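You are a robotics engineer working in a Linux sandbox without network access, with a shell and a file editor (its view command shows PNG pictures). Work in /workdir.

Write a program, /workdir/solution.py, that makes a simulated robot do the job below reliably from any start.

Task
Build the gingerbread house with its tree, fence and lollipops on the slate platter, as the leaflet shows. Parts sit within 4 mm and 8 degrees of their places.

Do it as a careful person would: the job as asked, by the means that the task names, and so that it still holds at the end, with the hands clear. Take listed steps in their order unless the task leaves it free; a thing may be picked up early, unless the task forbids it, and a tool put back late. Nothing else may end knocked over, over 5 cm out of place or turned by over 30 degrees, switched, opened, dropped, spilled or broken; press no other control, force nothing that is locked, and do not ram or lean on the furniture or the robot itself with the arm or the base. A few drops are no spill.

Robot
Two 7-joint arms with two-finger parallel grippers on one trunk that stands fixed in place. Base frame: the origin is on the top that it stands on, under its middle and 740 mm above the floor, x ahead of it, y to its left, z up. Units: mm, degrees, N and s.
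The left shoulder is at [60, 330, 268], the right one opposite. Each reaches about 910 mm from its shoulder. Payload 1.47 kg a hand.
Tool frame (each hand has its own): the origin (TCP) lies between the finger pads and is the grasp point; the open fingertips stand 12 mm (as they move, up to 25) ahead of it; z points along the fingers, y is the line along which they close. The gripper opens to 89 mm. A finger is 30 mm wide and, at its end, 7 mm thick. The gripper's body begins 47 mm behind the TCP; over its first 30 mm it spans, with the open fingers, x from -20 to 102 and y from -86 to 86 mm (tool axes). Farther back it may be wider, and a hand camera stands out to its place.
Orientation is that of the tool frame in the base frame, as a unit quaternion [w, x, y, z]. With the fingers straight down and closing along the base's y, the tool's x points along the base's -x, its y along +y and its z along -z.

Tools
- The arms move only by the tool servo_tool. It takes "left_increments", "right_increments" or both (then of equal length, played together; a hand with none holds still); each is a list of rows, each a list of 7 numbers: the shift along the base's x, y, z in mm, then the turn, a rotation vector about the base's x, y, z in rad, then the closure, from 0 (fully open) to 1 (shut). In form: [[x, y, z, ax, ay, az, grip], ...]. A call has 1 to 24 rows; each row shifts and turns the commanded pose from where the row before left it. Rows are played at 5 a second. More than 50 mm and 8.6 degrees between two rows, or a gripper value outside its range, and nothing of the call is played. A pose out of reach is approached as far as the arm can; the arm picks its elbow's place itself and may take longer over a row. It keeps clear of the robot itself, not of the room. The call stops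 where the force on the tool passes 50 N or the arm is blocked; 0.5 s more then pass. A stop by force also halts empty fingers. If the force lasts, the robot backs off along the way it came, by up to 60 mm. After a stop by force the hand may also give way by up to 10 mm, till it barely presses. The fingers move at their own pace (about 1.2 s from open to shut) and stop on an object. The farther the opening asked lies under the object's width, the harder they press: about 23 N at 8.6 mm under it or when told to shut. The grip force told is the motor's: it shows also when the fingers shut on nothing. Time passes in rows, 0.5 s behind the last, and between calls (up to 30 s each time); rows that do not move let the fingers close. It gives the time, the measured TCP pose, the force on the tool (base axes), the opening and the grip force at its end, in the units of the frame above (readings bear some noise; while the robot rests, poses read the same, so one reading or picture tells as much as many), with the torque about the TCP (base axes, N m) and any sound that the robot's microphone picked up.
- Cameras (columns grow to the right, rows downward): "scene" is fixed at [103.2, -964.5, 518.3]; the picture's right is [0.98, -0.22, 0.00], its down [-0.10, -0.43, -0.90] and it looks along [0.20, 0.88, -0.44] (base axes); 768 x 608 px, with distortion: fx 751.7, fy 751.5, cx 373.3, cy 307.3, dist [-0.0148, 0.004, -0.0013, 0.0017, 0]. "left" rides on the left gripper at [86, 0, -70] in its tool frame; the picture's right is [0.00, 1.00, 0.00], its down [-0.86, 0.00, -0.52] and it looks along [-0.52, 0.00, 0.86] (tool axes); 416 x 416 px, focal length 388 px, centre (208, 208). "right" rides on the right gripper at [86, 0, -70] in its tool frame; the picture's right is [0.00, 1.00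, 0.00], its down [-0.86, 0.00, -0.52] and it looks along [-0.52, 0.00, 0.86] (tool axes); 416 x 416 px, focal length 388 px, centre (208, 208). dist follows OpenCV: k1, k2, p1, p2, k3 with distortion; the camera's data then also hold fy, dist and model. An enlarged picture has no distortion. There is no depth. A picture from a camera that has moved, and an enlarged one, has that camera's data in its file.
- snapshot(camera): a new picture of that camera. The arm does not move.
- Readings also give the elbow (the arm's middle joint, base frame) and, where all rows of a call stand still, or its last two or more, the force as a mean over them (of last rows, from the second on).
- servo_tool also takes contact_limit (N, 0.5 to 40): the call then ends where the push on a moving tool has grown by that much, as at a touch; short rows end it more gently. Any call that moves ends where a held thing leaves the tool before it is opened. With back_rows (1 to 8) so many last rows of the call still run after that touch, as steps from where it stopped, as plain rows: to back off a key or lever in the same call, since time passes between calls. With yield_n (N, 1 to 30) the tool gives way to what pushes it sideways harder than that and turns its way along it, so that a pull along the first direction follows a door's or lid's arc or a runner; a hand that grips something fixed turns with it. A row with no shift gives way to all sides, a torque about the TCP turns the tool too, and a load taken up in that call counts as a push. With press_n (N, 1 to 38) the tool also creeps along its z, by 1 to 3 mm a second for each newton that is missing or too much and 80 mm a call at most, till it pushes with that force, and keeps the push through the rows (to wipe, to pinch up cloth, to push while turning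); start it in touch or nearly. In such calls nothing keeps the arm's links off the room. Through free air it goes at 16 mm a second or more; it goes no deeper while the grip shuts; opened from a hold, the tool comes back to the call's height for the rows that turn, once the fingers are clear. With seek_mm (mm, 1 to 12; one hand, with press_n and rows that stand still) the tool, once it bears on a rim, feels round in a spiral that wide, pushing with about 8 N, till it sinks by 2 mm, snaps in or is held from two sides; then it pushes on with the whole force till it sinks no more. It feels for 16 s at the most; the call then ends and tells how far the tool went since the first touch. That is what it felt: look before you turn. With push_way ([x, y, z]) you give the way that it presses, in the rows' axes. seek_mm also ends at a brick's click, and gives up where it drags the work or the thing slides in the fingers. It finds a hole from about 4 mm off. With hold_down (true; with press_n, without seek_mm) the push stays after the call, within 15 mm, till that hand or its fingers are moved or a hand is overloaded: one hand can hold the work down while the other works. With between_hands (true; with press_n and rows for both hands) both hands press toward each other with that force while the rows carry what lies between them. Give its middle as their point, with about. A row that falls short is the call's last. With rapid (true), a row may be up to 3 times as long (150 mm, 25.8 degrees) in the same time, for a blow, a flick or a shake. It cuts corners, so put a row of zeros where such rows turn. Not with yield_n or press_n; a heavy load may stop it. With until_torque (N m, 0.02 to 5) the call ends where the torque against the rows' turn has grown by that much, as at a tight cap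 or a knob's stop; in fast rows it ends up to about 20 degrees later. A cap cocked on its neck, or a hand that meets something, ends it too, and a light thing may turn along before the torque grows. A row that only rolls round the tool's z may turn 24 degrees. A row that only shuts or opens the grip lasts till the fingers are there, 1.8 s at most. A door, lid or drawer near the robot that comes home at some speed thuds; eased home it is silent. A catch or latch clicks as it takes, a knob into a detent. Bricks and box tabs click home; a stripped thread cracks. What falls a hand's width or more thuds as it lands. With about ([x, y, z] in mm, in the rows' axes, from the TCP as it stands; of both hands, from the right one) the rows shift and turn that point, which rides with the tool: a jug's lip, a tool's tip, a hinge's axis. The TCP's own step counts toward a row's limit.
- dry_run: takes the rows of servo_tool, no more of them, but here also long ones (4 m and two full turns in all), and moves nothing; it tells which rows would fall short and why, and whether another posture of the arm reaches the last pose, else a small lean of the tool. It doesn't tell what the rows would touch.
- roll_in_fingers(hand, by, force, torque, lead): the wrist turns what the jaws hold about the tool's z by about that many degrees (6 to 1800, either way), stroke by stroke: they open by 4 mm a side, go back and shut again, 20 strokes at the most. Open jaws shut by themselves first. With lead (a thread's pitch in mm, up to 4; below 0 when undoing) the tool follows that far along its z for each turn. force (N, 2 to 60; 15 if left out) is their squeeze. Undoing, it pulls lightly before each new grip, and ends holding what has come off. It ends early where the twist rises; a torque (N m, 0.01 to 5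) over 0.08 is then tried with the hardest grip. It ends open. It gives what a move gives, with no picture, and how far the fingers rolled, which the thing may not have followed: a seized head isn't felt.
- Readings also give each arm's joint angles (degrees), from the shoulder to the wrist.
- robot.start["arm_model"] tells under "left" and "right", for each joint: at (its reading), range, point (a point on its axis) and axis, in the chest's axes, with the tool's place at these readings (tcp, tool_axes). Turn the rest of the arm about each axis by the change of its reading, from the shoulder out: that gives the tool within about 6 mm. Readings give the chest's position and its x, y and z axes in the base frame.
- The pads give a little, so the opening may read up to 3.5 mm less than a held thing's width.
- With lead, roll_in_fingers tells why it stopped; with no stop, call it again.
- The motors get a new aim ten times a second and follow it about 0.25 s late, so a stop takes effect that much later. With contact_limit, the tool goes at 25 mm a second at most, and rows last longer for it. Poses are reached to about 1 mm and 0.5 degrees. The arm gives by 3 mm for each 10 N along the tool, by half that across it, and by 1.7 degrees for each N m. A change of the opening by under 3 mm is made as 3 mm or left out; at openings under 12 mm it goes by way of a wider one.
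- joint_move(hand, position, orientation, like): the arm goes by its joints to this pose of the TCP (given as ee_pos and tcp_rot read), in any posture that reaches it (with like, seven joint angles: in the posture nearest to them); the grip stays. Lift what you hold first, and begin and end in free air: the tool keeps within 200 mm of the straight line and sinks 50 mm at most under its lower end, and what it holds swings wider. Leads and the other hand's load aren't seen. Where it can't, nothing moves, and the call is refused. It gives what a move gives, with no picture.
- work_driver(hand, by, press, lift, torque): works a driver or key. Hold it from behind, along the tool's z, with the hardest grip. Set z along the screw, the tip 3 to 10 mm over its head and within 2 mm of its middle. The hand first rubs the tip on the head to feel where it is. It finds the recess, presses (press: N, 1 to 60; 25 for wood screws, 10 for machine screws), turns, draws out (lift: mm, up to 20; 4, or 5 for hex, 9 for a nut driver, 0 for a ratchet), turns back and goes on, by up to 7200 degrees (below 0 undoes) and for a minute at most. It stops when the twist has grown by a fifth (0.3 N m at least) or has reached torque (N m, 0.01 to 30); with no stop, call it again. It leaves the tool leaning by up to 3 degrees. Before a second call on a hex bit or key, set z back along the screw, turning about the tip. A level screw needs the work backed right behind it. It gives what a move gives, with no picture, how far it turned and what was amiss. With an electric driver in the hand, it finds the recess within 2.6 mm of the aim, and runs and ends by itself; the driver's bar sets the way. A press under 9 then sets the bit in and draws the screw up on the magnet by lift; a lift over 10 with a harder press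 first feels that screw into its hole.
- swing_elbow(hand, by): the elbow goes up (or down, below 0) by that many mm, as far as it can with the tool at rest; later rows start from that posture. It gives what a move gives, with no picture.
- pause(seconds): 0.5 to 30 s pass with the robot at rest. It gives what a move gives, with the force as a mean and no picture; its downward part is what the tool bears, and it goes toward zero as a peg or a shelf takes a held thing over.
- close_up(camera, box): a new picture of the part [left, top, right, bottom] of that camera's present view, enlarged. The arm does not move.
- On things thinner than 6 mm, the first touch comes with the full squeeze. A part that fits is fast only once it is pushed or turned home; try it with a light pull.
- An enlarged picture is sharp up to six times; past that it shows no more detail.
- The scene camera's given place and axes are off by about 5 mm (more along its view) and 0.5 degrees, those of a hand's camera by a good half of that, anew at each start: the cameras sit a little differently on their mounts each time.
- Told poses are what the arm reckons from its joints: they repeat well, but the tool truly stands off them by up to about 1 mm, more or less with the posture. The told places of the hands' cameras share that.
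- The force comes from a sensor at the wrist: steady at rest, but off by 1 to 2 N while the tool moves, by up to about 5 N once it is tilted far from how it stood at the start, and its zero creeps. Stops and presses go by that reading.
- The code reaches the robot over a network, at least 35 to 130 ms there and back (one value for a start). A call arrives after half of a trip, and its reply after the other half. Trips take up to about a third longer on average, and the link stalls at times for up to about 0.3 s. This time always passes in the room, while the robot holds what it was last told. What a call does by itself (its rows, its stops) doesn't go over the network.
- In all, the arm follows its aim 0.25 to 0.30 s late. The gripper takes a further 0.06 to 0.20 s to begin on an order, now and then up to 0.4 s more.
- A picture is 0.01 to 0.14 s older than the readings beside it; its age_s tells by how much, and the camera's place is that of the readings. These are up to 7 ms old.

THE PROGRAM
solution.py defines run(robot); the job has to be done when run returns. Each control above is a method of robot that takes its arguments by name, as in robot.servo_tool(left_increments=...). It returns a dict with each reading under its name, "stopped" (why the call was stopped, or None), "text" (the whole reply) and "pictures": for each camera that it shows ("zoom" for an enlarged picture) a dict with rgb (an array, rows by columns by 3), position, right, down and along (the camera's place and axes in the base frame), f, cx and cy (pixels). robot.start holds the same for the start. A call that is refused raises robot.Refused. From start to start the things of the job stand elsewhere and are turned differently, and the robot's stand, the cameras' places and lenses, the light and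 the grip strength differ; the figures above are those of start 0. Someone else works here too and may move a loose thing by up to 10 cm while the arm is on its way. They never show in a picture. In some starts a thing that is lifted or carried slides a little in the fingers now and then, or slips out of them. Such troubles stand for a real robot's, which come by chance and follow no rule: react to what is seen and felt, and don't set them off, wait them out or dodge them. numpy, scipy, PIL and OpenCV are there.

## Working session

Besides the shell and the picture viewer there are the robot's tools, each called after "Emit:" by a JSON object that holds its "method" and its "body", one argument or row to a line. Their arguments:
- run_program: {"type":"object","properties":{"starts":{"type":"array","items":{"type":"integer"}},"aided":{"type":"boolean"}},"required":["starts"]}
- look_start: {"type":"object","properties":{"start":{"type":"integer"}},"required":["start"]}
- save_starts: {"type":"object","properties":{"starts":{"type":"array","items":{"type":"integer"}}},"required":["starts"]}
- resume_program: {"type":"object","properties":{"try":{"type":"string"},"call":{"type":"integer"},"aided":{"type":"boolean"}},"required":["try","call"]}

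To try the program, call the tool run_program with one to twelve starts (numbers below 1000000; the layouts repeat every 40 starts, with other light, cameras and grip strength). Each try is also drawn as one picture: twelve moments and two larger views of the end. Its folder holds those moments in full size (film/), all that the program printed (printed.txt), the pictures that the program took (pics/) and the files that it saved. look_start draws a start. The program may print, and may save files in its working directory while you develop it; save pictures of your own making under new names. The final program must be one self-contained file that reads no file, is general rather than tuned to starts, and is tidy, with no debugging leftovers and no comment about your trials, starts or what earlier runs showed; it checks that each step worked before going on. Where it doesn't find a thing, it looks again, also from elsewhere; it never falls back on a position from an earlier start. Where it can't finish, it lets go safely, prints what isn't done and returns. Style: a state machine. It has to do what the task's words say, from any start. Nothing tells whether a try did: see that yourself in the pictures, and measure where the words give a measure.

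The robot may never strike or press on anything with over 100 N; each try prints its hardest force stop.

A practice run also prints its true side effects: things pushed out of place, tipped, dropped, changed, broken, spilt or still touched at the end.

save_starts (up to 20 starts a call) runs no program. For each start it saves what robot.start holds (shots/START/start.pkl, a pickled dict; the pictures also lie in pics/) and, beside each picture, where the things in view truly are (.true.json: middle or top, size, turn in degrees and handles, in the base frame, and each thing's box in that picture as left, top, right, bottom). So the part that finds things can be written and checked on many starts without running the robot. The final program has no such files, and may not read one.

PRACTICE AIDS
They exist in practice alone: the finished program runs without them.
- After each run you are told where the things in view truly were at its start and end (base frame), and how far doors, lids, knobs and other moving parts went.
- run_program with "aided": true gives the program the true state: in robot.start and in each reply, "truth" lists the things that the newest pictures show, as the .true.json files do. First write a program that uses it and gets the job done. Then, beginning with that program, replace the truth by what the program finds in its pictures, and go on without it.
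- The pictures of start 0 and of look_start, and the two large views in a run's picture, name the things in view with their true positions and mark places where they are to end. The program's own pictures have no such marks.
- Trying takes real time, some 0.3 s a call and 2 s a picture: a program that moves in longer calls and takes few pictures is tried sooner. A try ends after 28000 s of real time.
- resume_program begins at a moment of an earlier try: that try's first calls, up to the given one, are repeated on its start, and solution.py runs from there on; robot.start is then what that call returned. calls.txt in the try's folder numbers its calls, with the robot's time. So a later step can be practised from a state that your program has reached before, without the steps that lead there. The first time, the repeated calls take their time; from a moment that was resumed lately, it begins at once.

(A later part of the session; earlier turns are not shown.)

View /workdir/runs/044_start11/film.png

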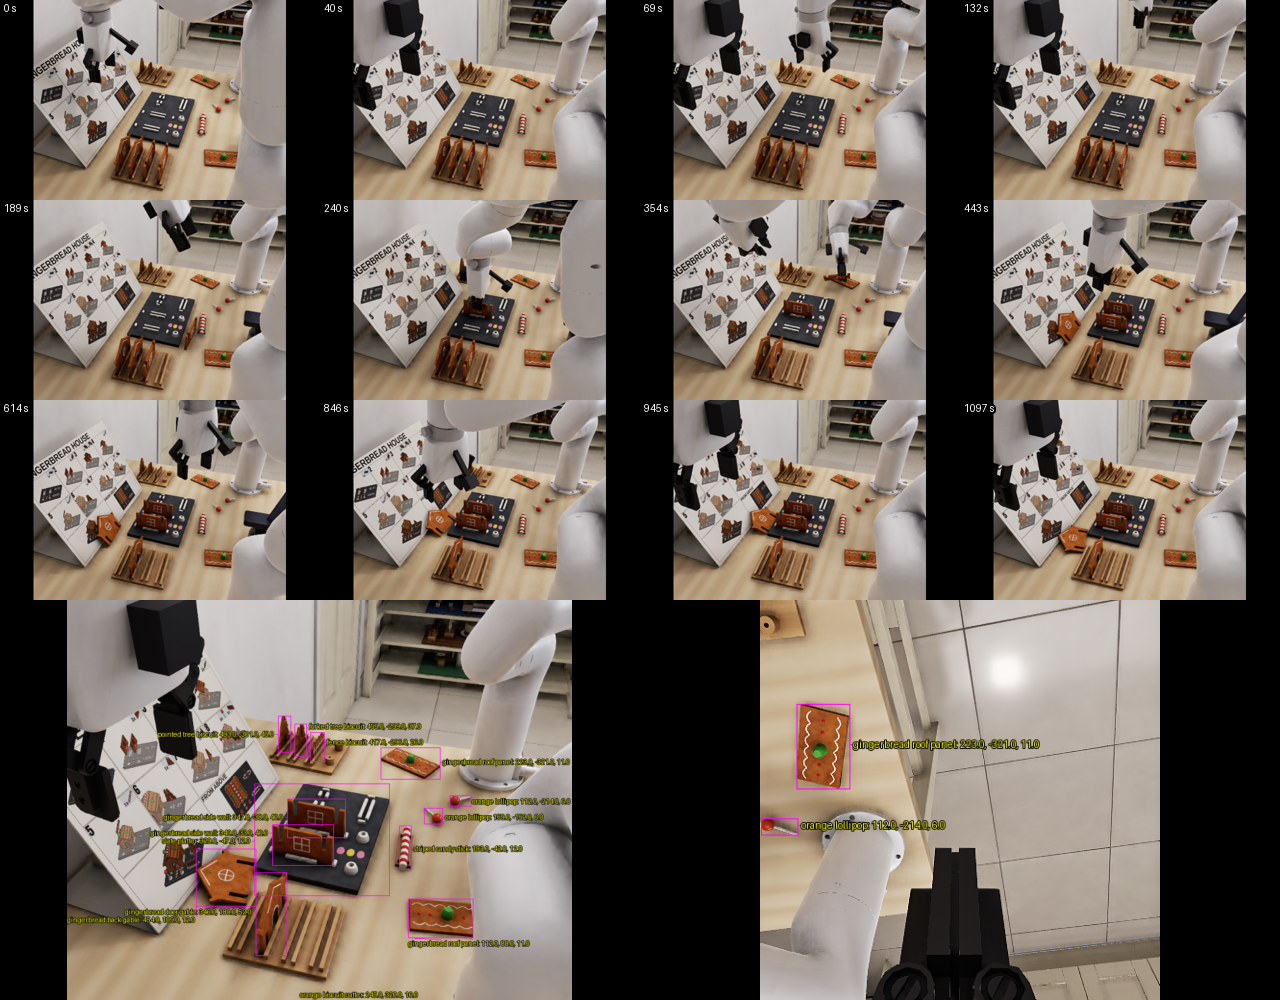

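```bash
cd /workdir/dev; cat src/09_plan.py
```

```text
# ----------------------------------------------------------------------------- grasps

APPROACH = 70.0
STANDOFF = 15.0
NUDGE = 45.0


class Grasp:
    """A pose of the shut tool in a part's frame, and the part's width between the fingers."""

    def __init__(self, tool, width, cost=0.0, clearance=12.0):
        self.tool, self.width, self.cost = tool, width, cost
        self.opening = min(width + clearance, FULL_OPENING)


def pinch(tips, width):
    """The tool pose whose fingertips' middle has the given pose."""
    return tips @ shift(z=-tip_reach(width))


def grasps(thing):
    """The usual ways to take a part so that it can be put in its place."""
    if thing.kind == "roof":
        return [Grasp(pinch(turn(Y, a) @ shift(y=4.5 + abs(lean) / 3.9) @ turn(X, 90) @ turn(Y, lean), 16), 16,
                      0.1 * (a % 90 > 0) + abs(lean) / 8, 16)
                for a in range(0, 360, 30) for lean in (0, -12, 12, -22, 22)]
    if thing.kind == "candy stick":
        return [Grasp(pinch(turn(Y, 90) @ shift(z=3.0 - abs(lean) / 8) @ turn(Y, lean) @ turn(X, roll) @ flip, 12), 12,
                      abs(lean) / 12 + abs(roll) / 8)
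                for lean in (0, -20, 20) for roll in (0, -10, 10) for flip in FLIPS]
    if thing.kind == "lollipop":
        found = []
        sides = likenesses(thing.kind)[::3] if thing.pose[2, 2] > 0.5 else [np.eye(4)]
        for side, lean, flip in itertools.product(sides, (0, 22, 30, 38, 46), FLIPS):
            tips = side @ turn(Y, 100 + lean) @ shift(lean / 4.6, 0, 6.0 - lean / 30)
            found.append(Grasp(pinch(tips @ flip, 19), 2 * BALL_RADIUS, (lean / 46) ** 2, 15))
        return found
    return face_grasps(thing, [0], [0], (22, 17, 14))


def face_grasps(thing, leans=range(-45, 46, 15), offsets=range(-42, 43, 14), depths=(22, 16)):
    """Grasps by a biscuit's faces, from above it or leaning in its plane, beside its middle by the offsets."""
    body, found = thing.model.filling("biscuit", 1500), []
    area = np.prod((thing.model.high - thing.model.low)[::2]) / len(body)
    for lean, offset, depth in itertools.product(leans, offsets, depths):
        way = shift(z=thing.model.high[2] / 2) @ turn(Y, 180 + lean) @ shift(offset)
        across, _, along = apply(inverse(way), body).T
        along = along[np.abs(across) < 15]
        if len(along) and (along < along.min() + depth).sum() * area > 140:
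            cost = (22 - depth) / 12 + abs(lean) / 30 + abs(offset) / 25
            found += [Grasp(pinch(way @ shift(z=along.min() + depth) @ flip, 6), 6, cost) for flip in FLIPS]
    return found


def edge_grasps(thing):
    """Grasps by opposite edges of a biscuit, from the face that is up."""
    corners = np.insert(thing.model.solids[0].outline, 1, 0, axis=1)
    rim = np.vstack([[a, *along_line(a, b, 1.0)] for a, b in zip(corners, np.roll(corners, -1, axis=0))])
    middle, found = thing.model.filling("biscuit", 500).mean(0) * Z, []
    for angle, offset in itertools.product(range(0, 360, 18), range(-60, 61, 6)):
        way = shift(*middle) @ turn(Y, angle) @ turn(X, np.copysign(90, thing.pose[2, 1])) @ shift(offset)
        across, along, _ = apply(inverse(way), rim).T
        between, beside = np.abs(across) < 14.5, np.abs(across) < 17.5
        if between.sum() < 20:
            continue
        low, high = along[between].min(), along[between].max()
        touches = [across[between & (np.abs(along - end) < 0.4)] for end in (low, high)]
        first, last = max(map(min, touches)), min(map(max, touches))
        steepness = max(low - along[beside].min(), along[beside].max() - high)
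        if 20 < high - low < 78 and last - first > -3 and steepness < 1.4:
            lever = max(first + offset, -last - offset, 0)
            for depth in (6.0, 2.2, 1.0):
                tips = way @ shift(0, (low + high) / 2, depth)
                cost = lever / 15 + ramp(last - first, 12, 0) + ramp(depth, 3, 1)
                found.append(Grasp(pinch(tips, high - low), high - low, cost, 10))
    return found


def loose_grasps(thing):
    """The ways to take a part that is only to be handed over or laid down elsewhere."""
    found = []
    if "biscuit" in thing.model.edges:
        return edge_grasps(thing) + face_grasps(thing, range(0, 360, 30), depths=[16])
    if thing.kind == "lollipop":
        leans = [(0, 0), (0, 9), (15, 3.3), (15, 9), (30, 6.5), (30, 9.5), (42, 9.5), (55, 9.5)]
        for azimuth, (lean, offset), side, roll in itertools.product(range(0, 360, 15), leans, (-1, 1), (0, -12, 12, -21, 21)):
            tips = shift(*thing.pose[:3, 3]) @ turn(Z, azimuth) @ turn(Y, 180 + side * lean) @ turn(X, roll) \
                @ shift(side * offset, 0, 6.0 - lean / 30 - abs(roll) / 7)
            cost = abs(dot(tips[:3, 1], thing.pose[:3, 2])) + offset / 10 + abs(roll) / 8
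            found.append(Grasp(inverse(thing.pose) @ pinch(tips, 19), 2 * BALL_RADIUS, cost, 10 - abs(roll) / 7))
        for grip, lean, depth, flip in itertools.product((24, 17, 11), (0, -15), (3.5, 1.5, 0), FLIPS):
            tips = z_along(thing.pose[:3, 2] * (X + Y), apply(thing.pose, (grip - STEM_LENGTH) * Z)) @ turn(Y, 90 + lean)
            found.append(Grasp(inverse(thing.pose) @ pinch(tips @ shift(15, 0, depth + 1) @ flip, 4.5), 4.5, 4 - grip / 12 - depth / 4, 6))
        return found
    if thing.kind == "candy stick":
        for end, lean, roll, flip in itertools.product((-56, 56), (0, -25, 25), (0, -22, 22, -34, 34), FLIPS):
            tips = turn(Y, 90) @ shift(x=end * 47 / 56) @ turn(X, roll) @ turn(Y, lean) @ shift(end * 9 / 56, 0, 3.0) @ flip
            found.append(Grasp(pinch(tips, 12), 12, 2 + abs(lean) / 20 + abs(roll) / 20, 8))
    return grasps(thing) + found


def likenesses(kind):
    """The turns that leave a part as it is."""
    if kind == "roof":
        return [np.eye(4), turn(Y, 180)]
    if kind == "candy stick":
        return [turn(Z, roll) @ turn(X, flip) for roll in (0, -25, 25) for flip in (0, 180)]
    return [turn(Z, a) for a in range(0, 360, 20 if kind == "lollipop" else 180)]


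def misfit(thing, goal):
    """By how many mm and degrees a part is off a goal."""
    if thing.kind == "lollipop":
        return gap(thing.pose, goal)[0], angle_between(thing.pose[:3, 2], goal[:3, 2])
    distance = np.linalg.norm(thing.middle - Thing(thing.kind, goal).middle)
    if thing.kind == "candy stick":
        return distance, min(angle_between(thing.pose[:3, 2], s * goal[:3, 2]) for s in (-1, 1))
    return distance, min(gap(thing.pose, goal @ likeness)[1] for likeness in likenesses(thing.kind))


def in_place(part, goal, strict=False):
    """A lollipop is judged by its ball, which tells its lean better than the thin stem does."""
    distance, angle = misfit(part, goal)
    reach, lean = (4.6, 12) if part.kind == "lollipop" else (4.0, 7)
    return distance < (3.3 if strict else reach) and angle < lean


# ----------------------------------------------------------------------------- plans

MEETING_SPOTS = np.array(list(itertools.product((200, 260, 330, 400), (-240, -160, -80, 0, 80), (80, 120, 180))), float)


class Landing:
    """A pose on a base (or on the table) to which a part is let down from a height."""

    def __init__(self, kind, pose, height, base=None, cost=0.0):
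        self.ghost, self.height, self.cost = Thing(kind, pose, base), height, cost

    @property
    def way(self):
        return -self.ghost.pose[:3, 1] if self.ghost.kind == "roof" and self.ghost.base else -Z

    def above(self, height):
        return moved(self.ghost.pose, -height * self.way)


class Transfer:
    """One arm's plan to take a part and let it down at a landing, or to hold it up for the next Transfer."""

    def __init__(self, cost, arm, part, grasp, landing, pick_posture, place_posture, then=None):
        self.cost, self.arm, self.part, self.grasp, self.landing = cost, arm, part, grasp, landing
        self.pick_posture, self.place_posture, self.then = pick_posture, place_posture, then


def lean_cost(tool):
    lean = angle_between(tool[:3, 2], -Z)
    return (lean / 50) ** 2 if lean < 70 else np.inf


def plan_pick(rig, arm, part, grasp, things):
    """The cost of taking a part and the posture to begin at, or None."""
    if rig.holder and rig.holder.held is part:
        return (0.0, None) if arm.held is part else None
    tool = part.pose @ grasp.tool
    return plan_reach(arm, [tool @ shift(z=-APPROACH), tool], grasp.opening, things, rig.other_volume(arm, True))


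def plan_place(rig, arm, grasp, landing, things):
    """The cost of letting a part down and the posture to begin at, or None."""
    tools = [landing.above(height) @ grasp.tool for height in (landing.height + STANDOFF, 0)]
    return plan_reach(arm, tools, grasp.width + 8, things, rig.other_volume(arm, True))


def plan_transfer(rig, part, options, landings, things):
    """The cheapest Transfer of a part, with one of the grasps, to one of the landings; or None."""
    rest = [t for t in things if t is not part]
    best, limit = None, np.inf
    for grasp, arm in itertools.product(sorted(options, key=lambda g: g.cost), rig.arms.values()):
        costs = [grasp.cost + landing.cost + lean_cost(landing.ghost.pose @ grasp.tool) for landing in landings]
        pick = min(costs, default=np.inf) < limit and plan_pick(rig, arm, part, grasp, things)
        for landing, cost in zip(landings, costs):
            place = pick and cost + pick[0] < limit and plan_place(rig, arm, grasp, landing, rest)
            if place and cost + pick[0] + place[0] < limit:
                best = Transfer(cost + pick[0] + place[0], arm, part, grasp, landing, pick[1], place[1])
                limit = best.cost - 0.05
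    return best


def plan_relay(rig, part, options, spots, landings, things):
    """The cheapest Transfer of a part to a spot on the table from which it can go to a landing; or None."""
    rest, stops = [t for t in things if t is not part], []
    for spot, degrees in itertools.product(spots, range(0, 360, 60)):
        pose = shift(*spot) @ turn(Z, degrees) @ lying(part.kind)
        ghost = Thing(part.kind, pose)
        onward = plan_transfer(rig, ghost, grasps(ghost), landings, rest + [ghost])
        if onward:
            stops.append((onward.cost, pose))
    rolls = likenesses(part.kind) if part.kind == "candy stick" else [np.eye(4)]
    stops = [Landing(part.kind, pose @ roll, 12, cost=cost)
             for cost, pose in sorted(stops, key=lambda stop: stop[0])[:12] for roll in rolls]
    return plan_transfer(rig, part, options, stops, things)


def plan_rest(rig, part, options, spots, things):
    """A Transfer, with one of the grasps, that puts a part on the table just as it hangs from the hand; or None."""
    for grasp in sorted(options, key=lambda g: g.cost):
        hanging = POINTING_DOWN @ inverse(grasp.tool)
        low = min(lowest(place_spheres(hanging, part.model.spheres())),
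                  lowest(place_spheres(POINTING_DOWN, hand_spheres(grasp.width + 8))) - 1)
        stops = [Landing(part.kind, shift(*spot, -low) @ turn(Z, degrees) @ hanging, 12)
                 for spot, degrees in itertools.product(spots, range(0, 360, 60))]
        plan = plan_transfer(rig, part, [grasp], stops, things)
        if plan:
            return plan
    return None


def present_grasp(arm):
    return Grasp(inverse(arm.grip), arm.opening + 0.4)


def hands_gap(given, taken):
    """The least gap between two hands at a part while one comes and the other goes, and while either is away."""
    giver, taker = (np.array([place_spheres(grasp.tool @ shift(z=-back), hand_spheres(grasp.opening))
                              for back in (0, 15, 35, APPROACH)]) for grasp in (given, taken))
    gaps = np.array([sphere_gap(taker, giver[0]), sphere_gap(giver, taker[0])])
    return gaps.min(), gaps[:, -1].min()


def plan_meeting(rig, giver, part, given, taken, things):
    """The part's pose and the giver's and the taker's posture for a hand-over in the air, low over bare table; or None."""
    taker, options = rig.other(giver), []
    between = z_along(given.tool[:3, 2] - taken.tool[:3, 2], (given.tool + taken.tool)[:3, 3] / 2)
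    for spot, degrees, roll in itertools.product(MEETING_SPOTS, (0, -30, 30), range(0, 360, 30)):
        pose = z_along(heading(bearing(taker.shoulder - giver.shoulder) + degrees), spot) @ turn(Z, roll) @ inverse(between)
        rising = max((pose @ grasp.tool)[2, 2] for grasp in (given, taken))
        if rising < 0.2:
            options.append((spot[2] / 60 + 4 * rising + abs(degrees) / 60 + np.linalg.norm(spot - part.middle) / 300, pose))
    below = np.array([(*pose[:2, 3], 35) for _, pose in options])
    costs = [cost for cost, _ in options] + 3 * ramp(np.min([thing.distance(below) for thing in things], axis=0), 90, 20)
    for _, pose in (options[i] for i in np.argsort(costs)):
        if room_gap(place_spheres(pose, part.model.spheres()), things).min() > 25:
            give, take = ([pose @ grasp.tool @ shift(z=-APPROACH), pose @ grasp.tool] for grasp in (given, taken))
            if min(hand_slack(tools[0], 40, things)[1] for tools in (give, take)) > 15:
                offer = plan_reach(giver, give[::-1], given.opening, things, rig.other_volume(giver, True))
                fetch = offer and plan_reach(taker, take, taken.opening, things, giver.volume(posture=offer[1]))
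                if fetch and offer[0] + fetch[0] < 6:
                    return pose, offer[1], fetch[1]
    return None


def plan_handover(rig, part, options, landings, things):
    """The cheapest Transfer of a biscuit, with one of the grasps, to the other hand and so to a landing; or None."""
    rest, pairs = [t for t in things if t is not part], []
    for giver in rig.arms.values():
        taker = rig.other(giver)
        picks = [(grasp, plan_pick(rig, giver, part, grasp, things)) for grasp in options]
        picks = sorted([(grasp.cost + pick[0], grasp, pick[1]) for grasp, pick in picks if pick], key=lambda p: p[0])
        for taken in (grasps(part) if part.kind == "roof" else face_grasps(part, depths=[20])) if picks else []:
            fitting = []
            for cost, given, posture in picks[:40]:
                near, apart = hands_gap(given, taken)
                if near > 8 and apart > 46:
                    fitting.append((cost + 2 * ramp(near, 25, 8), given, posture))
            places = [(plan_place(rig, taker, taken, landing, rest), landing) for landing in landings if fitting]
            for (place, landing), (cost, given, posture) in itertools.product(places, fitting):
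                if place:
                    onward = Transfer(taken.cost + place[0], taker, part, taken, landing, None, place[1])
                    pairs.append(Transfer(cost + onward.cost, giver, part, given, None, posture, None, onward))
    for plan in sorted(pairs, key=lambda pair: pair.cost)[:12]:
        meeting = plan_meeting(rig, plan.arm, part, plan.grasp, plan.then.grasp, rest)
        if meeting:
            pose, plan.place_posture, plan.then.pick_posture = meeting
            plan.landing = Landing(part.kind, pose, 0)
            return plan
    return None


def plan_nudge(rig, part, things, inland):
    """An arm, its first posture and the ends of a level push by shut fingers that gives a part more room; or None.

    The part is to ram nothing, nor to get nearer to the table's edge: inland tells how far a point is from that.
    """
    rest, options = [t for t in things if t is not part], []
    spheres, fingers = place_spheres(part.pose, part.model.spheres()), hand_spheres(0)[:FINGER_SPHERES]
    for degrees in bearing(np.cross(Z, part.pose[:3, 1])) + np.arange(0, 360, 15):
        way = heading(degrees)
        rooms = room_gap(spheres + np.outer(np.linspace(0, NUDGE, 16), (*way, 0))[:, None] + (0, 0, 1, 0), rest)
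        rammed = rooms[1:].min() < min(rooms[0].min(), 0) - 2
        if rammed or inland(part.middle + NUDGE * way) < min(inland(part.middle), 10):
            continue
        gain = np.diff(np.minimum(rooms[[0, -1]], 30).mean(1))[0]
        for aside, height, yaw in itertools.product((0, -9, 9, -18, 18), (1.5, 11, 20), range(0, 360, 90)):
            tips = shift(*part.middle[:2], lowest(spheres) + height) @ turn(Z, degrees) @ shift(y=aside) @ turn(Z, yaw)
            tool = pinch(tips @ POINTING_DOWN, 0)
            backs = np.arange(90, 0, -3)
            gaps = part.distance(apply(tool, fingers[:, :3]) - backs[:, None, None] * way) - fingers[:, 3]
            if gaps.min() < -1.5:
                back = backs[np.argmax(gaps.min(1) < 0)]
                options.append((abs(aside) / 10 + height / 20 - gain / 2, [moved(tool, (d - back) * way) for d in (-10, NUDGE)]))
    for _, (start, end) in sorted(options, key=lambda option: option[0]):
        if min(hand_slack(start, 0, things)) > 1:
            plans = [(plan_reach(arm, [moved(start, APPROACH * Z), start, end], 0, rest, rig.other_volume(arm, True)), arm)
                     for arm in rig.arms.values()]
            if any(plan for plan, _ in plans):
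                (_, posture), arm = min((pair for pair in plans if pair[0]), key=lambda pair: pair[0][0])
                return arm, posture, start, end
    return None
```

```bash
cd /workdir/dev; cat src/11_machine.py
```

```text
# ----------------------------------------------------------------------------- the state machine

BITE = 1.9          # the fingers are asked for this much less than a part's width: a gentle grip
RIM_OFFSET = 2.2    # how far off its hole's axis a lollipop's ball is when the stem just leans on the rim
MAX_SETBACKS = 10   # in one step
FAILURES = (Trouble, ValueError, IndexError)    # views that show too little can leave the numbers without a solution


class Builder:
    """Each state is a method that returns the next state, or None at the end. A Trouble leads to recover."""

    def __init__(self, robot):
        self.rig = Rig(robot)
        self.table = Table(self.rig)
        self.step = self.plan = self.suspect = None
        self.watching, self.regrips, self.fumbles = False, 0, 0
        self.setbacks = collections.Counter()

    def run(self):
        state = self.survey
        while state is not None:
            try:
                state = state()
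            except FAILURES as trouble:
                print(f"{self.step.name if self.step else 'looking'}: {trouble}")
                self.setbacks[self.step] += 1
                state = self.recover if self.setbacks[self.step] < MAX_SETBACKS + 4 else self.finish

    # ------------------------------------------------------------------------- states

    def survey(self):
        """Finds the platter, the racks and the loose parts."""
        table = self.table
        views = table.overview(self.setbacks[None])
        if not table.of("platter") and not table.seek(views, [platter_pattern()]):
            raise Trouble("the platter is not in sight")
        behind = table.platter.middle[:2] + [(80, -230), (280, 230)]
        if table.unseen and table.seek(views, [leaflet_pattern()], behind):
            table.unseen = []
        if not all(arm.calibrated for arm in self.rig.arms.values()):
            table.calibrate(views)
        for kind in PACKING:
            if not table.of(kind) and not table.seek_rack(views, kind):
                raise Trouble(f"the {kind} is not in sight")
        table.seek_lying(views)
        table.clutter = clutter(views, table.things)
        if table.missing():
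            table.hunt(1)
        for arm in self.rig.arms.values():
            arm.floor = TALLEST_CLUTTER + 20
        return self.choose

    def choose(self):
        """Plans the first step that isn't done, or the putting aside of a part that hinders it."""
        rig, table, holder = self.rig, self.table, self.rig.holder
        if not self.undone():
            return self.inspect
        self.step, self.plan = self.undone()[0], None
        hopeful, blocker = self.setbacks[self.step] < MAX_SETBACKS, self.blocker()
        if holder:
            if hopeful and not blocker and holder.held.kind == self.step.kind:
                self.plan = self.plan_step()
            self.plan = self.plan or plan_rest(rig, holder.held, [present_grasp(holder)], table.free_spots(), table.obstacles())
            if not self.plan:
                raise Trouble("there is no way to put the part down")
            return self.carry
        if not hopeful:
            return self.finish
        if self.fumbles < 2 and blocker:
            self.plan = plan_rest(rig, blocker, loose_grasps(blocker), table.free_spots(), table.obstacles())
        elif self.fumbles < 2:
            self.plan = self.plan_step()
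        return self.approach if self.plan else self.nudge

    def nudge(self):
        """Pushes a part that the fingers can't take to where they have more room."""
        rig, table, things = self.rig, self.table, self.table.obstacles()
        self.fumbles = 0
        for part in [self.blocker()] if self.blocker() else self.candidates():
            self.suspect, plan = part.middle, plan_nudge(rig, part, things, table.inland)
            if plan:
                arm, posture, start, end = plan
                rig.park(rig.other(arm), things)
                rig.jaws(arm, 0)
                rig.travel(arm, posture, things)
                if not rig.glide(arm, [start], 4, contact_limit=4):
                    rig.glide(arm, [end], 4, contact_limit=5)
                rig.glide(arm, [moved(arm.tool, 4 * unit((start - end)[:3, 3])), moved(arm.tool, 2 * APPROACH * Z)], 12)
                table.things.remove(part)
                raise Trouble("the part had to be nudged")
        raise Trouble("no part is in sight and in reach")

    def approach(self):
        """Brings the hand over the part and makes sure of where that is."""
        rig, table, arm, part = self.rig, self.table, self.plan.arm, self.plan.part
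        rig.park(rig.other(arm), table.obstacles())
        rig.jaws(arm, self.plan.grasp.opening)
        rig.travel(arm, self.plan.pick_posture, table.obstacles())
        seen = Thing(part.kind, part.pose)
        doubt = Doubt((3, 3, 0.4), (1, 1, 3))
        fit = Fit([table.picture(arm)], {seen: doubt}, [t for t in table.things if t is not part])
        if fit.match[seen] > 0.4:
            part.pose = seen.pose
        elif fit.seen[seen] > 30:
            raise Trouble("the part is not where it was")
        return self.pick

    def pick(self):
        self.fumbles += 1
        self.close_on(self.plan)
        self.plan.arm.hold(self.plan.part)
        return self.carry

    def carry(self):
        rig, arm, things = self.rig, self.plan.arm, self.table.obstacles()
        self.lift(arm)
        rig.park(rig.other(arm), things)
        rig.carry(arm, self.plan.place_posture, things)
        self.watching, self.regrips, self.fumbles = False, 0, 0
        if self.plan.then:
            return self.hand_over
        return self.align if self.plan.landing.ghost.base else self.set_down

    def hand_over(self):
        """The other hand takes the part, by a grasp with which it can be placed."""
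        rig, table, part, giver, then = self.rig, self.table, self.plan.part, self.plan.arm, self.plan.then
        rig.jaws(then.arm, then.grasp.opening)
        rig.travel(then.arm, then.pick_posture, table.obstacles())
        if not fit_held([table.picture(giver), table.picture(then.arm)], giver, {}, table.things):
            raise Trouble("the part is not seen as expected")
        giver.hold(part)
        if hands_gap(present_grasp(giver), then.grasp)[0] < 4 or gap(then.arm.tool, part.pose @ then.grasp.tool)[1] > 25:
            raise Trouble("the part has turned in the fingers")
        self.close_on(then)
        giver.held = None
        then.arm.hold(part)
        self.plan = then
        self.let_go(giver)
        return self.carry

    def set_down(self):
        """Lays the part on the table, to take it anew."""
        arm, landing = self.plan.arm, self.plan.landing
        self.rig.move(arm, [landing.above(landing.height + 8) @ inverse(arm.grip)], 8)
        self.rig.glide(arm, [landing.above(-1) @ inverse(arm.grip)], 1.5, contact_limit=4)
        self.let_go(arm)
        self.setbacks[self.step] += 1
        return self.choose

    def align(self):
        """Brings the part right over its place."""
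        arm, part, landing = self.plan.arm, self.plan.part, self.plan.landing
        for attempt in range(5):
            self.measure(trust=3 * min(attempt, 1))
            distance, angle = gap(part.pose, landing.above(landing.height))
            if distance < 1.5 and angle < 1.5:
                return self.insert
            if angle > 18:
                raise Trouble("the part has turned in the fingers")
            self.rig.move(arm, [landing.above(landing.height) @ inverse(arm.grip)], 6)
        raise Trouble("the part does not line up with its place")

    def insert(self):
        """Lets the part down till it touches; a lollipop only till its stem is well in the hole."""
        arm, part, landing = self.plan.arm, self.plan.part, self.plan.landing
        lollipop = part.kind == "lollipop"
        height = landing.height - 3
        for _ in range(3):
            tools = [landing.above(h) @ inverse(arm.grip) for h in (height, 1.5 if lollipop else -3)]
            self.rig.glide(arm, tools, 1.3, contact_limit=4)
            self.measure(trust=10)
            height = 1 - dot(part.middle - landing.ghost.middle, landing.way)
            part.pose = moved(part.pose, min(height - 1, 0) * landing.way)
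            distance, angle = misfit(part, landing.ghost.pose)
            if distance < (5 if lollipop else 3) and angle < (11 if lollipop else 6):
                return self.prop if lollipop else self.release
            if angle > 15:
                break
        raise Trouble("the part did not go home")

    def prop(self):
        """Rests a lollipop's stem against the rim of its hole: let go upright, it would topple and skid askew."""
        arm, part, goal = self.plan.arm, self.plan.part, self.plan.landing.ghost.pose
        side = unit(arm.tool[:3, 1] * (X + Y))
        side *= -1 if dot(side, (part.pose - goal)[:3, 3]) > 0 else 1
        for offset in (0.7 * side + 0.3 * Z, RIM_OFFSET * side - 0.2 * Z):
            for _ in range(4):
                way = (moved(goal, offset) - part.pose)[:3, 3]
                if dot(way, side) < 0.4 and np.linalg.norm(np.cross(way, side)) < 0.9:
                    break
                self.rig.glide(arm, [moved(arm.tool, way)], 0.7)
        self.plan.grasp = Grasp(inverse(frame(arm.tool[:3, :3].T @ goal[:3, :3], arm.grip[:3, 3])), 2 * BALL_RADIUS, 0, 10)
        part.pose = goal
        return self.release

    def regrip(self):
        """Takes a lollipop that has skidded askew by its ball again, where it stands."""
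        arm, part = self.plan.arm, self.plan.part
        part.pose = frame(self.plan.landing.ghost.pose[:3, :3], part.pose[:3, 3])
        self.rig.jaws(arm, self.plan.grasp.opening)
        self.close_on(self.plan)
        centred = dot(inverse(self.plan.grasp.tool)[:3, 3] - apply(inverse(arm.tool), part.pose[:3, 3]), Y)
        part.pose = moved(part.pose, centred * arm.tool[:3, 1])
        arm.hold(part)
        self.regrips += 1
        return self.prop

    def release(self):
        self.plan.part.ride(self.table.platter)
        self.let_go(self.plan.arm)
        return self.check

    def check(self):
        """Makes sure that the part sits in its place; from more sides, where it seems not to."""
        table, arm, part = self.table, self.plan.arm, self.plan.part
        views = [table.picture(arm), table.picture(self.rig.other(arm), part.middle, 95)]
        for azimuth in (-60, 60, None):
            fit = table.refit(views, part, {table.platter: NUDGED})
            if fit.match[part] > GOOD_MATCH and in_place(part, self.goal(self.step), strict=True):
                part.step, self.plan = self.step, None
                for each in self.rig.arms.values():
                    each.shunned = []
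                return self.choose
            askew = part.kind == "lollipop" and fit.match[part] > GOOD_MATCH and misfit(part, self.goal(self.step))[0] < 8
            if askew and len(views) == 2 and self.regrips < 5:
                return self.regrip
            if azimuth is not None:
                views += table.look(part.middle, 260, azimuth, 45)
        raise Trouble("the part does not sit right")

    def recover(self):
        """Gets the hands clear after a trouble."""
        rig, table, holder = self.rig, self.table, self.rig.holder
        if self.plan:
            self.suspect = self.plan.part.middle
            self.plan.arm.shunned.append(self.plan.arm.joints)
        self.plan = None
        lost = holder.held if holder and holder.squeeze < SLACK_GRIP else None
        if lost:
            holder.held = None
        for arm in rig.arms.values():
            if arm.held is None and self.room(arm) < TRAVEL_MARGIN - 5:
                self.let_go(arm)
        if lost:
            table.things.remove(lost)
            rig.glide(holder, [moved(holder.tool, max(170 - holder.tool[2, 3], 0) * Z)], 12)
        elif holder:
            self.lift(holder)
        if self.step is None:
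            return self.survey if self.setbacks[None] < MAX_SETBACKS else self.finish
        return self.search

    def search(self):
        """Looks again round the spot of the trouble, then all over the table for what is missing."""
        table = self.table
        for arm in self.rig.arms.values():
            if arm.held is None:
                self.rig.park(arm, table.obstacles())
        if self.suspect is not None:
            table.take_stock(self.suspect)
        if table.missing() and not self.rig.holder:
            table.hunt(self.setbacks[self.step] - 1)
        self.review()
        return self.choose

    def inspect(self):
        """Looks over the finished work."""
        self.suspect = self.table.platter.middle
        self.table.take_stock(self.suspect, 300)
        self.review()
        if self.undone():
            self.step = self.undone()[0]
            raise Trouble("the part is no longer in its place")
        return self.finish

    def finish(self):
        """Puts down what is still held, takes the hands away and reports."""
        for arm in self.rig.arms.values():
            try:
                if arm.held is not None:
                    self.rig.glide(arm, [moved(arm.tool, -arm.tool[2, 3] * Z)], 4, contact_limit=3)
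                    self.let_go(arm)
                self.rig.park(arm, self.table.obstacles())
            except FAILURES as trouble:
                print(f"leaving: {trouble}")
        print(f"Not done: {', '.join(step.name for step in self.undone())}." if self.undone() else "The house is built.")
        return None

    # ------------------------------------------------------------------------- what the states share

    def goal(self, step):
        return self.table.platter.pose @ step.pose

    def undone(self):
        return [step for step in STEPS if all(thing.step is not step for thing in self.table.things)]

    def review(self):
        """Notes which parts are in their places, by where they were last seen."""
        for part in self.table.parts():
            part.step = next((s for s in STEPS if s.kind == part.kind and in_place(part, self.goal(s))), None)
            if part.step:
                part.ride(self.table.platter)

    def candidates(self):
        """The loose parts that would do for the step; only those at its place, if there are any."""
        parts = [part for part in self.table.of(self.step.kind) if part.step is None and not covered(part, self.table.things)]
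        return [part for part in parts if misfit(part, self.goal(self.step))[0] < 25] or parts

    def blocker(self):
        """A loose part of another kind that lies where the step's part has to pass, or None."""
        ghost = Thing(self.step.kind, self.goal(self.step))
        for part in self.table.parts():
            if part.step is None and part.kind != ghost.kind:
                spheres = place_spheres(part.pose, part.model.spheres())
                if (ghost.distance(spheres[:, :3] - np.arange(0, self.step.height, 4)[:, None, None] * Z) < spheres[:, 3] + 1).any():
                    return part
        return None

    def plan_step(self):
        """A Transfer for the step: straight to the place, else by the other hand or by a spot on the table."""
        rig, table, step, things = self.rig, self.table, self.step, self.table.obstacles()
        landings = [Landing(step.kind, self.goal(step) @ likeness, step.height, table.platter)
                    for likeness in likenesses(step.kind)]
        if rig.holder:
            parts, usual, loose = [rig.holder.held], *[lambda _: [present_grasp(rig.holder)]] * 2
        else:
            parts, usual, loose = self.candidates(), grasps, loose_grasps
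        planners = [lambda part: plan_transfer(rig, part, usual(part), landings, things)]
        if "biscuit" in MODELS[step.kind].edges:
            if step.kind != "roof" and not rig.holder:
                planners.append(lambda part: plan_transfer(rig, part, face_grasps(part), landings, things))
            planners.append(lambda part: plan_handover(rig, part, loose(part), landings, things))
        if step.kind == "candy stick":
            planners.append(lambda part: plan_transfer(rig, part, loose(part), landings, things))
        if step.kind in ("roof", "candy stick", "lollipop"):
            planners.append(lambda part: plan_relay(rig, part, usual(part) + loose(part), table.free_spots(), landings, things))
        for planner in planners:
            plans = list(filter(None, map(planner, parts)))
            if plans:
                return min(plans, key=lambda plan: plan.cost)
        return None

    def room(self, arm, offset=(0, 0, 0)):
        """The gap between the things and a hand with its load, were it shifted."""
        things = [thing for thing in self.table.things if thing is not arm.held]
        return room_gap(place_spheres(moved(arm.tool, offset), arm.load()), things).min()

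    def lift(self, arm):
        """Raises a held part till it is clear of everything; aslant where something is in the way."""
        options = []
        for slant in (0, 1, 10):
            path = np.arange(0, 130, 10)[:, None] * unit(Z - slant * arm.tool[:3, 2])
            rooms = np.array([self.room(arm, offset) for offset in path])
            end = np.argmax(np.minimum(rooms, TRAVEL_MARGIN))
            options.append((rooms[:end + 1].min() + 0.1 * min(rooms[end], TRAVEL_MARGIN) - min(slant, 1.5) * 2, path[end]))
        offset = max(options, key=lambda option: option[0])[1]
        if offset.any() and self.rig.glide(arm, [moved(arm.tool, offset)], 12):
            raise Trouble("the part is caught")

    def close_on(self, plan):
        """Moves the open fingers round the part and shuts them gently."""
        rig, arm, tool = self.rig, plan.arm, plan.part.pose @ plan.grasp.tool
        rig.move(arm, [tool @ shift(z=15 - APPROACH)])
        rig.glide(arm, [tool], 4, contact_limit=5)
        if gap(arm.tool, tool)[0] > 3:
            raise Trouble("the fingers did not get to the part")
        for bite in (BITE, BITE + 3):
            rig.jaws(arm, plan.grasp.width - bite)
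            if arm.squeeze > 1.5 * SLACK_GRIP:
                return
        raise Trouble("the fingers closed on nothing")

    def let_go(self, arm):
        """Opens the fingers a little and draws them straight back."""
        arm.held = None
        self.rig.jaws(arm, max(arm.opening + 8, 14))
        if self.rig.glide(arm, [arm.tool @ shift(z=-APPROACH)], 12):
            raise Trouble("the hand is caught")

    def watch(self, avoid):
        """Takes the free hand's camera to where it sees the part and its place, not from the avoided eyes' side."""
        table, arm, part, landing = self.table, self.plan.arm, self.plan.part, self.plan.landing
        target = (part.middle + landing.ghost.middle) / 2
        traced = part.model.spheres()[:, :3]
        beads = apply(table.platter.pose, table.platter.model.spheres()[::2, :3]) + 4 * Z
        rim = apply(landing.above(landing.height), traced)
        points = np.vstack([rim, apply(landing.above(4), traced[::2]), beads[np.linalg.norm(beads - target, axis=1) < 100]])
        alike = [thing for thing in table.parts() if all("biscuit" in t.model.edges for t in (thing, part))]
        options = []
        for azimuth, elevation, distance in itertools.product(range(-180, 180, 20), (20, 30, 45, 60), (240, 320)):
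            tool = aiming(target, distance, azimuth, elevation)
            blending = strikes(rim, unit(rim - (tool @ CAMERA_MOUNT)[:3, 3]), 300, alike).mean()
            cost = 5 * (1 - abs(dot(heading(azimuth), arm.tool[:3, 1]))) + 6 * blending + abs(elevation - 30) / 40 + distance / 400
            cost += sum(5 * ramp(angle_between(heading(azimuth), (target - eye) * (X + Y)), 60, 20) for eye in avoid)
            options.append((cost, tool))
        sweep = landing.ghost.middle - part.middle
        self.watching = table.visit([self.rig.other(arm)], points, options, sweep) is not None

    def measure(self, trust=0.0):
        """Learns from both hands' cameras how the part sits in the fingers and where its place is."""
        table, arm, part = self.table, self.plan.arm, self.plan.part
        target = (part.middle + self.plan.landing.ghost.middle) / 2
        views, believed, platter = [table.picture(arm)], part.pose, table.platter.pose
        for _ in range(3):
            if not self.watching or len(views) > 1:
                self.watch([view.pose[:3, 3] for view in views[1:]])
            if self.watching:
                views.append(table.picture(self.rig.other(arm), target, 70 if part.kind == "lollipop" else 95))
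            if fit_held(views, arm, {table.platter: NUDGED}, table.things, trust):
                return arm.hold(part)
            part.pose, table.platter.pose = believed, platter
        raise Trouble("the part or the platter is not seen as expected")


def run(robot):
    Builder(robot).run()
```

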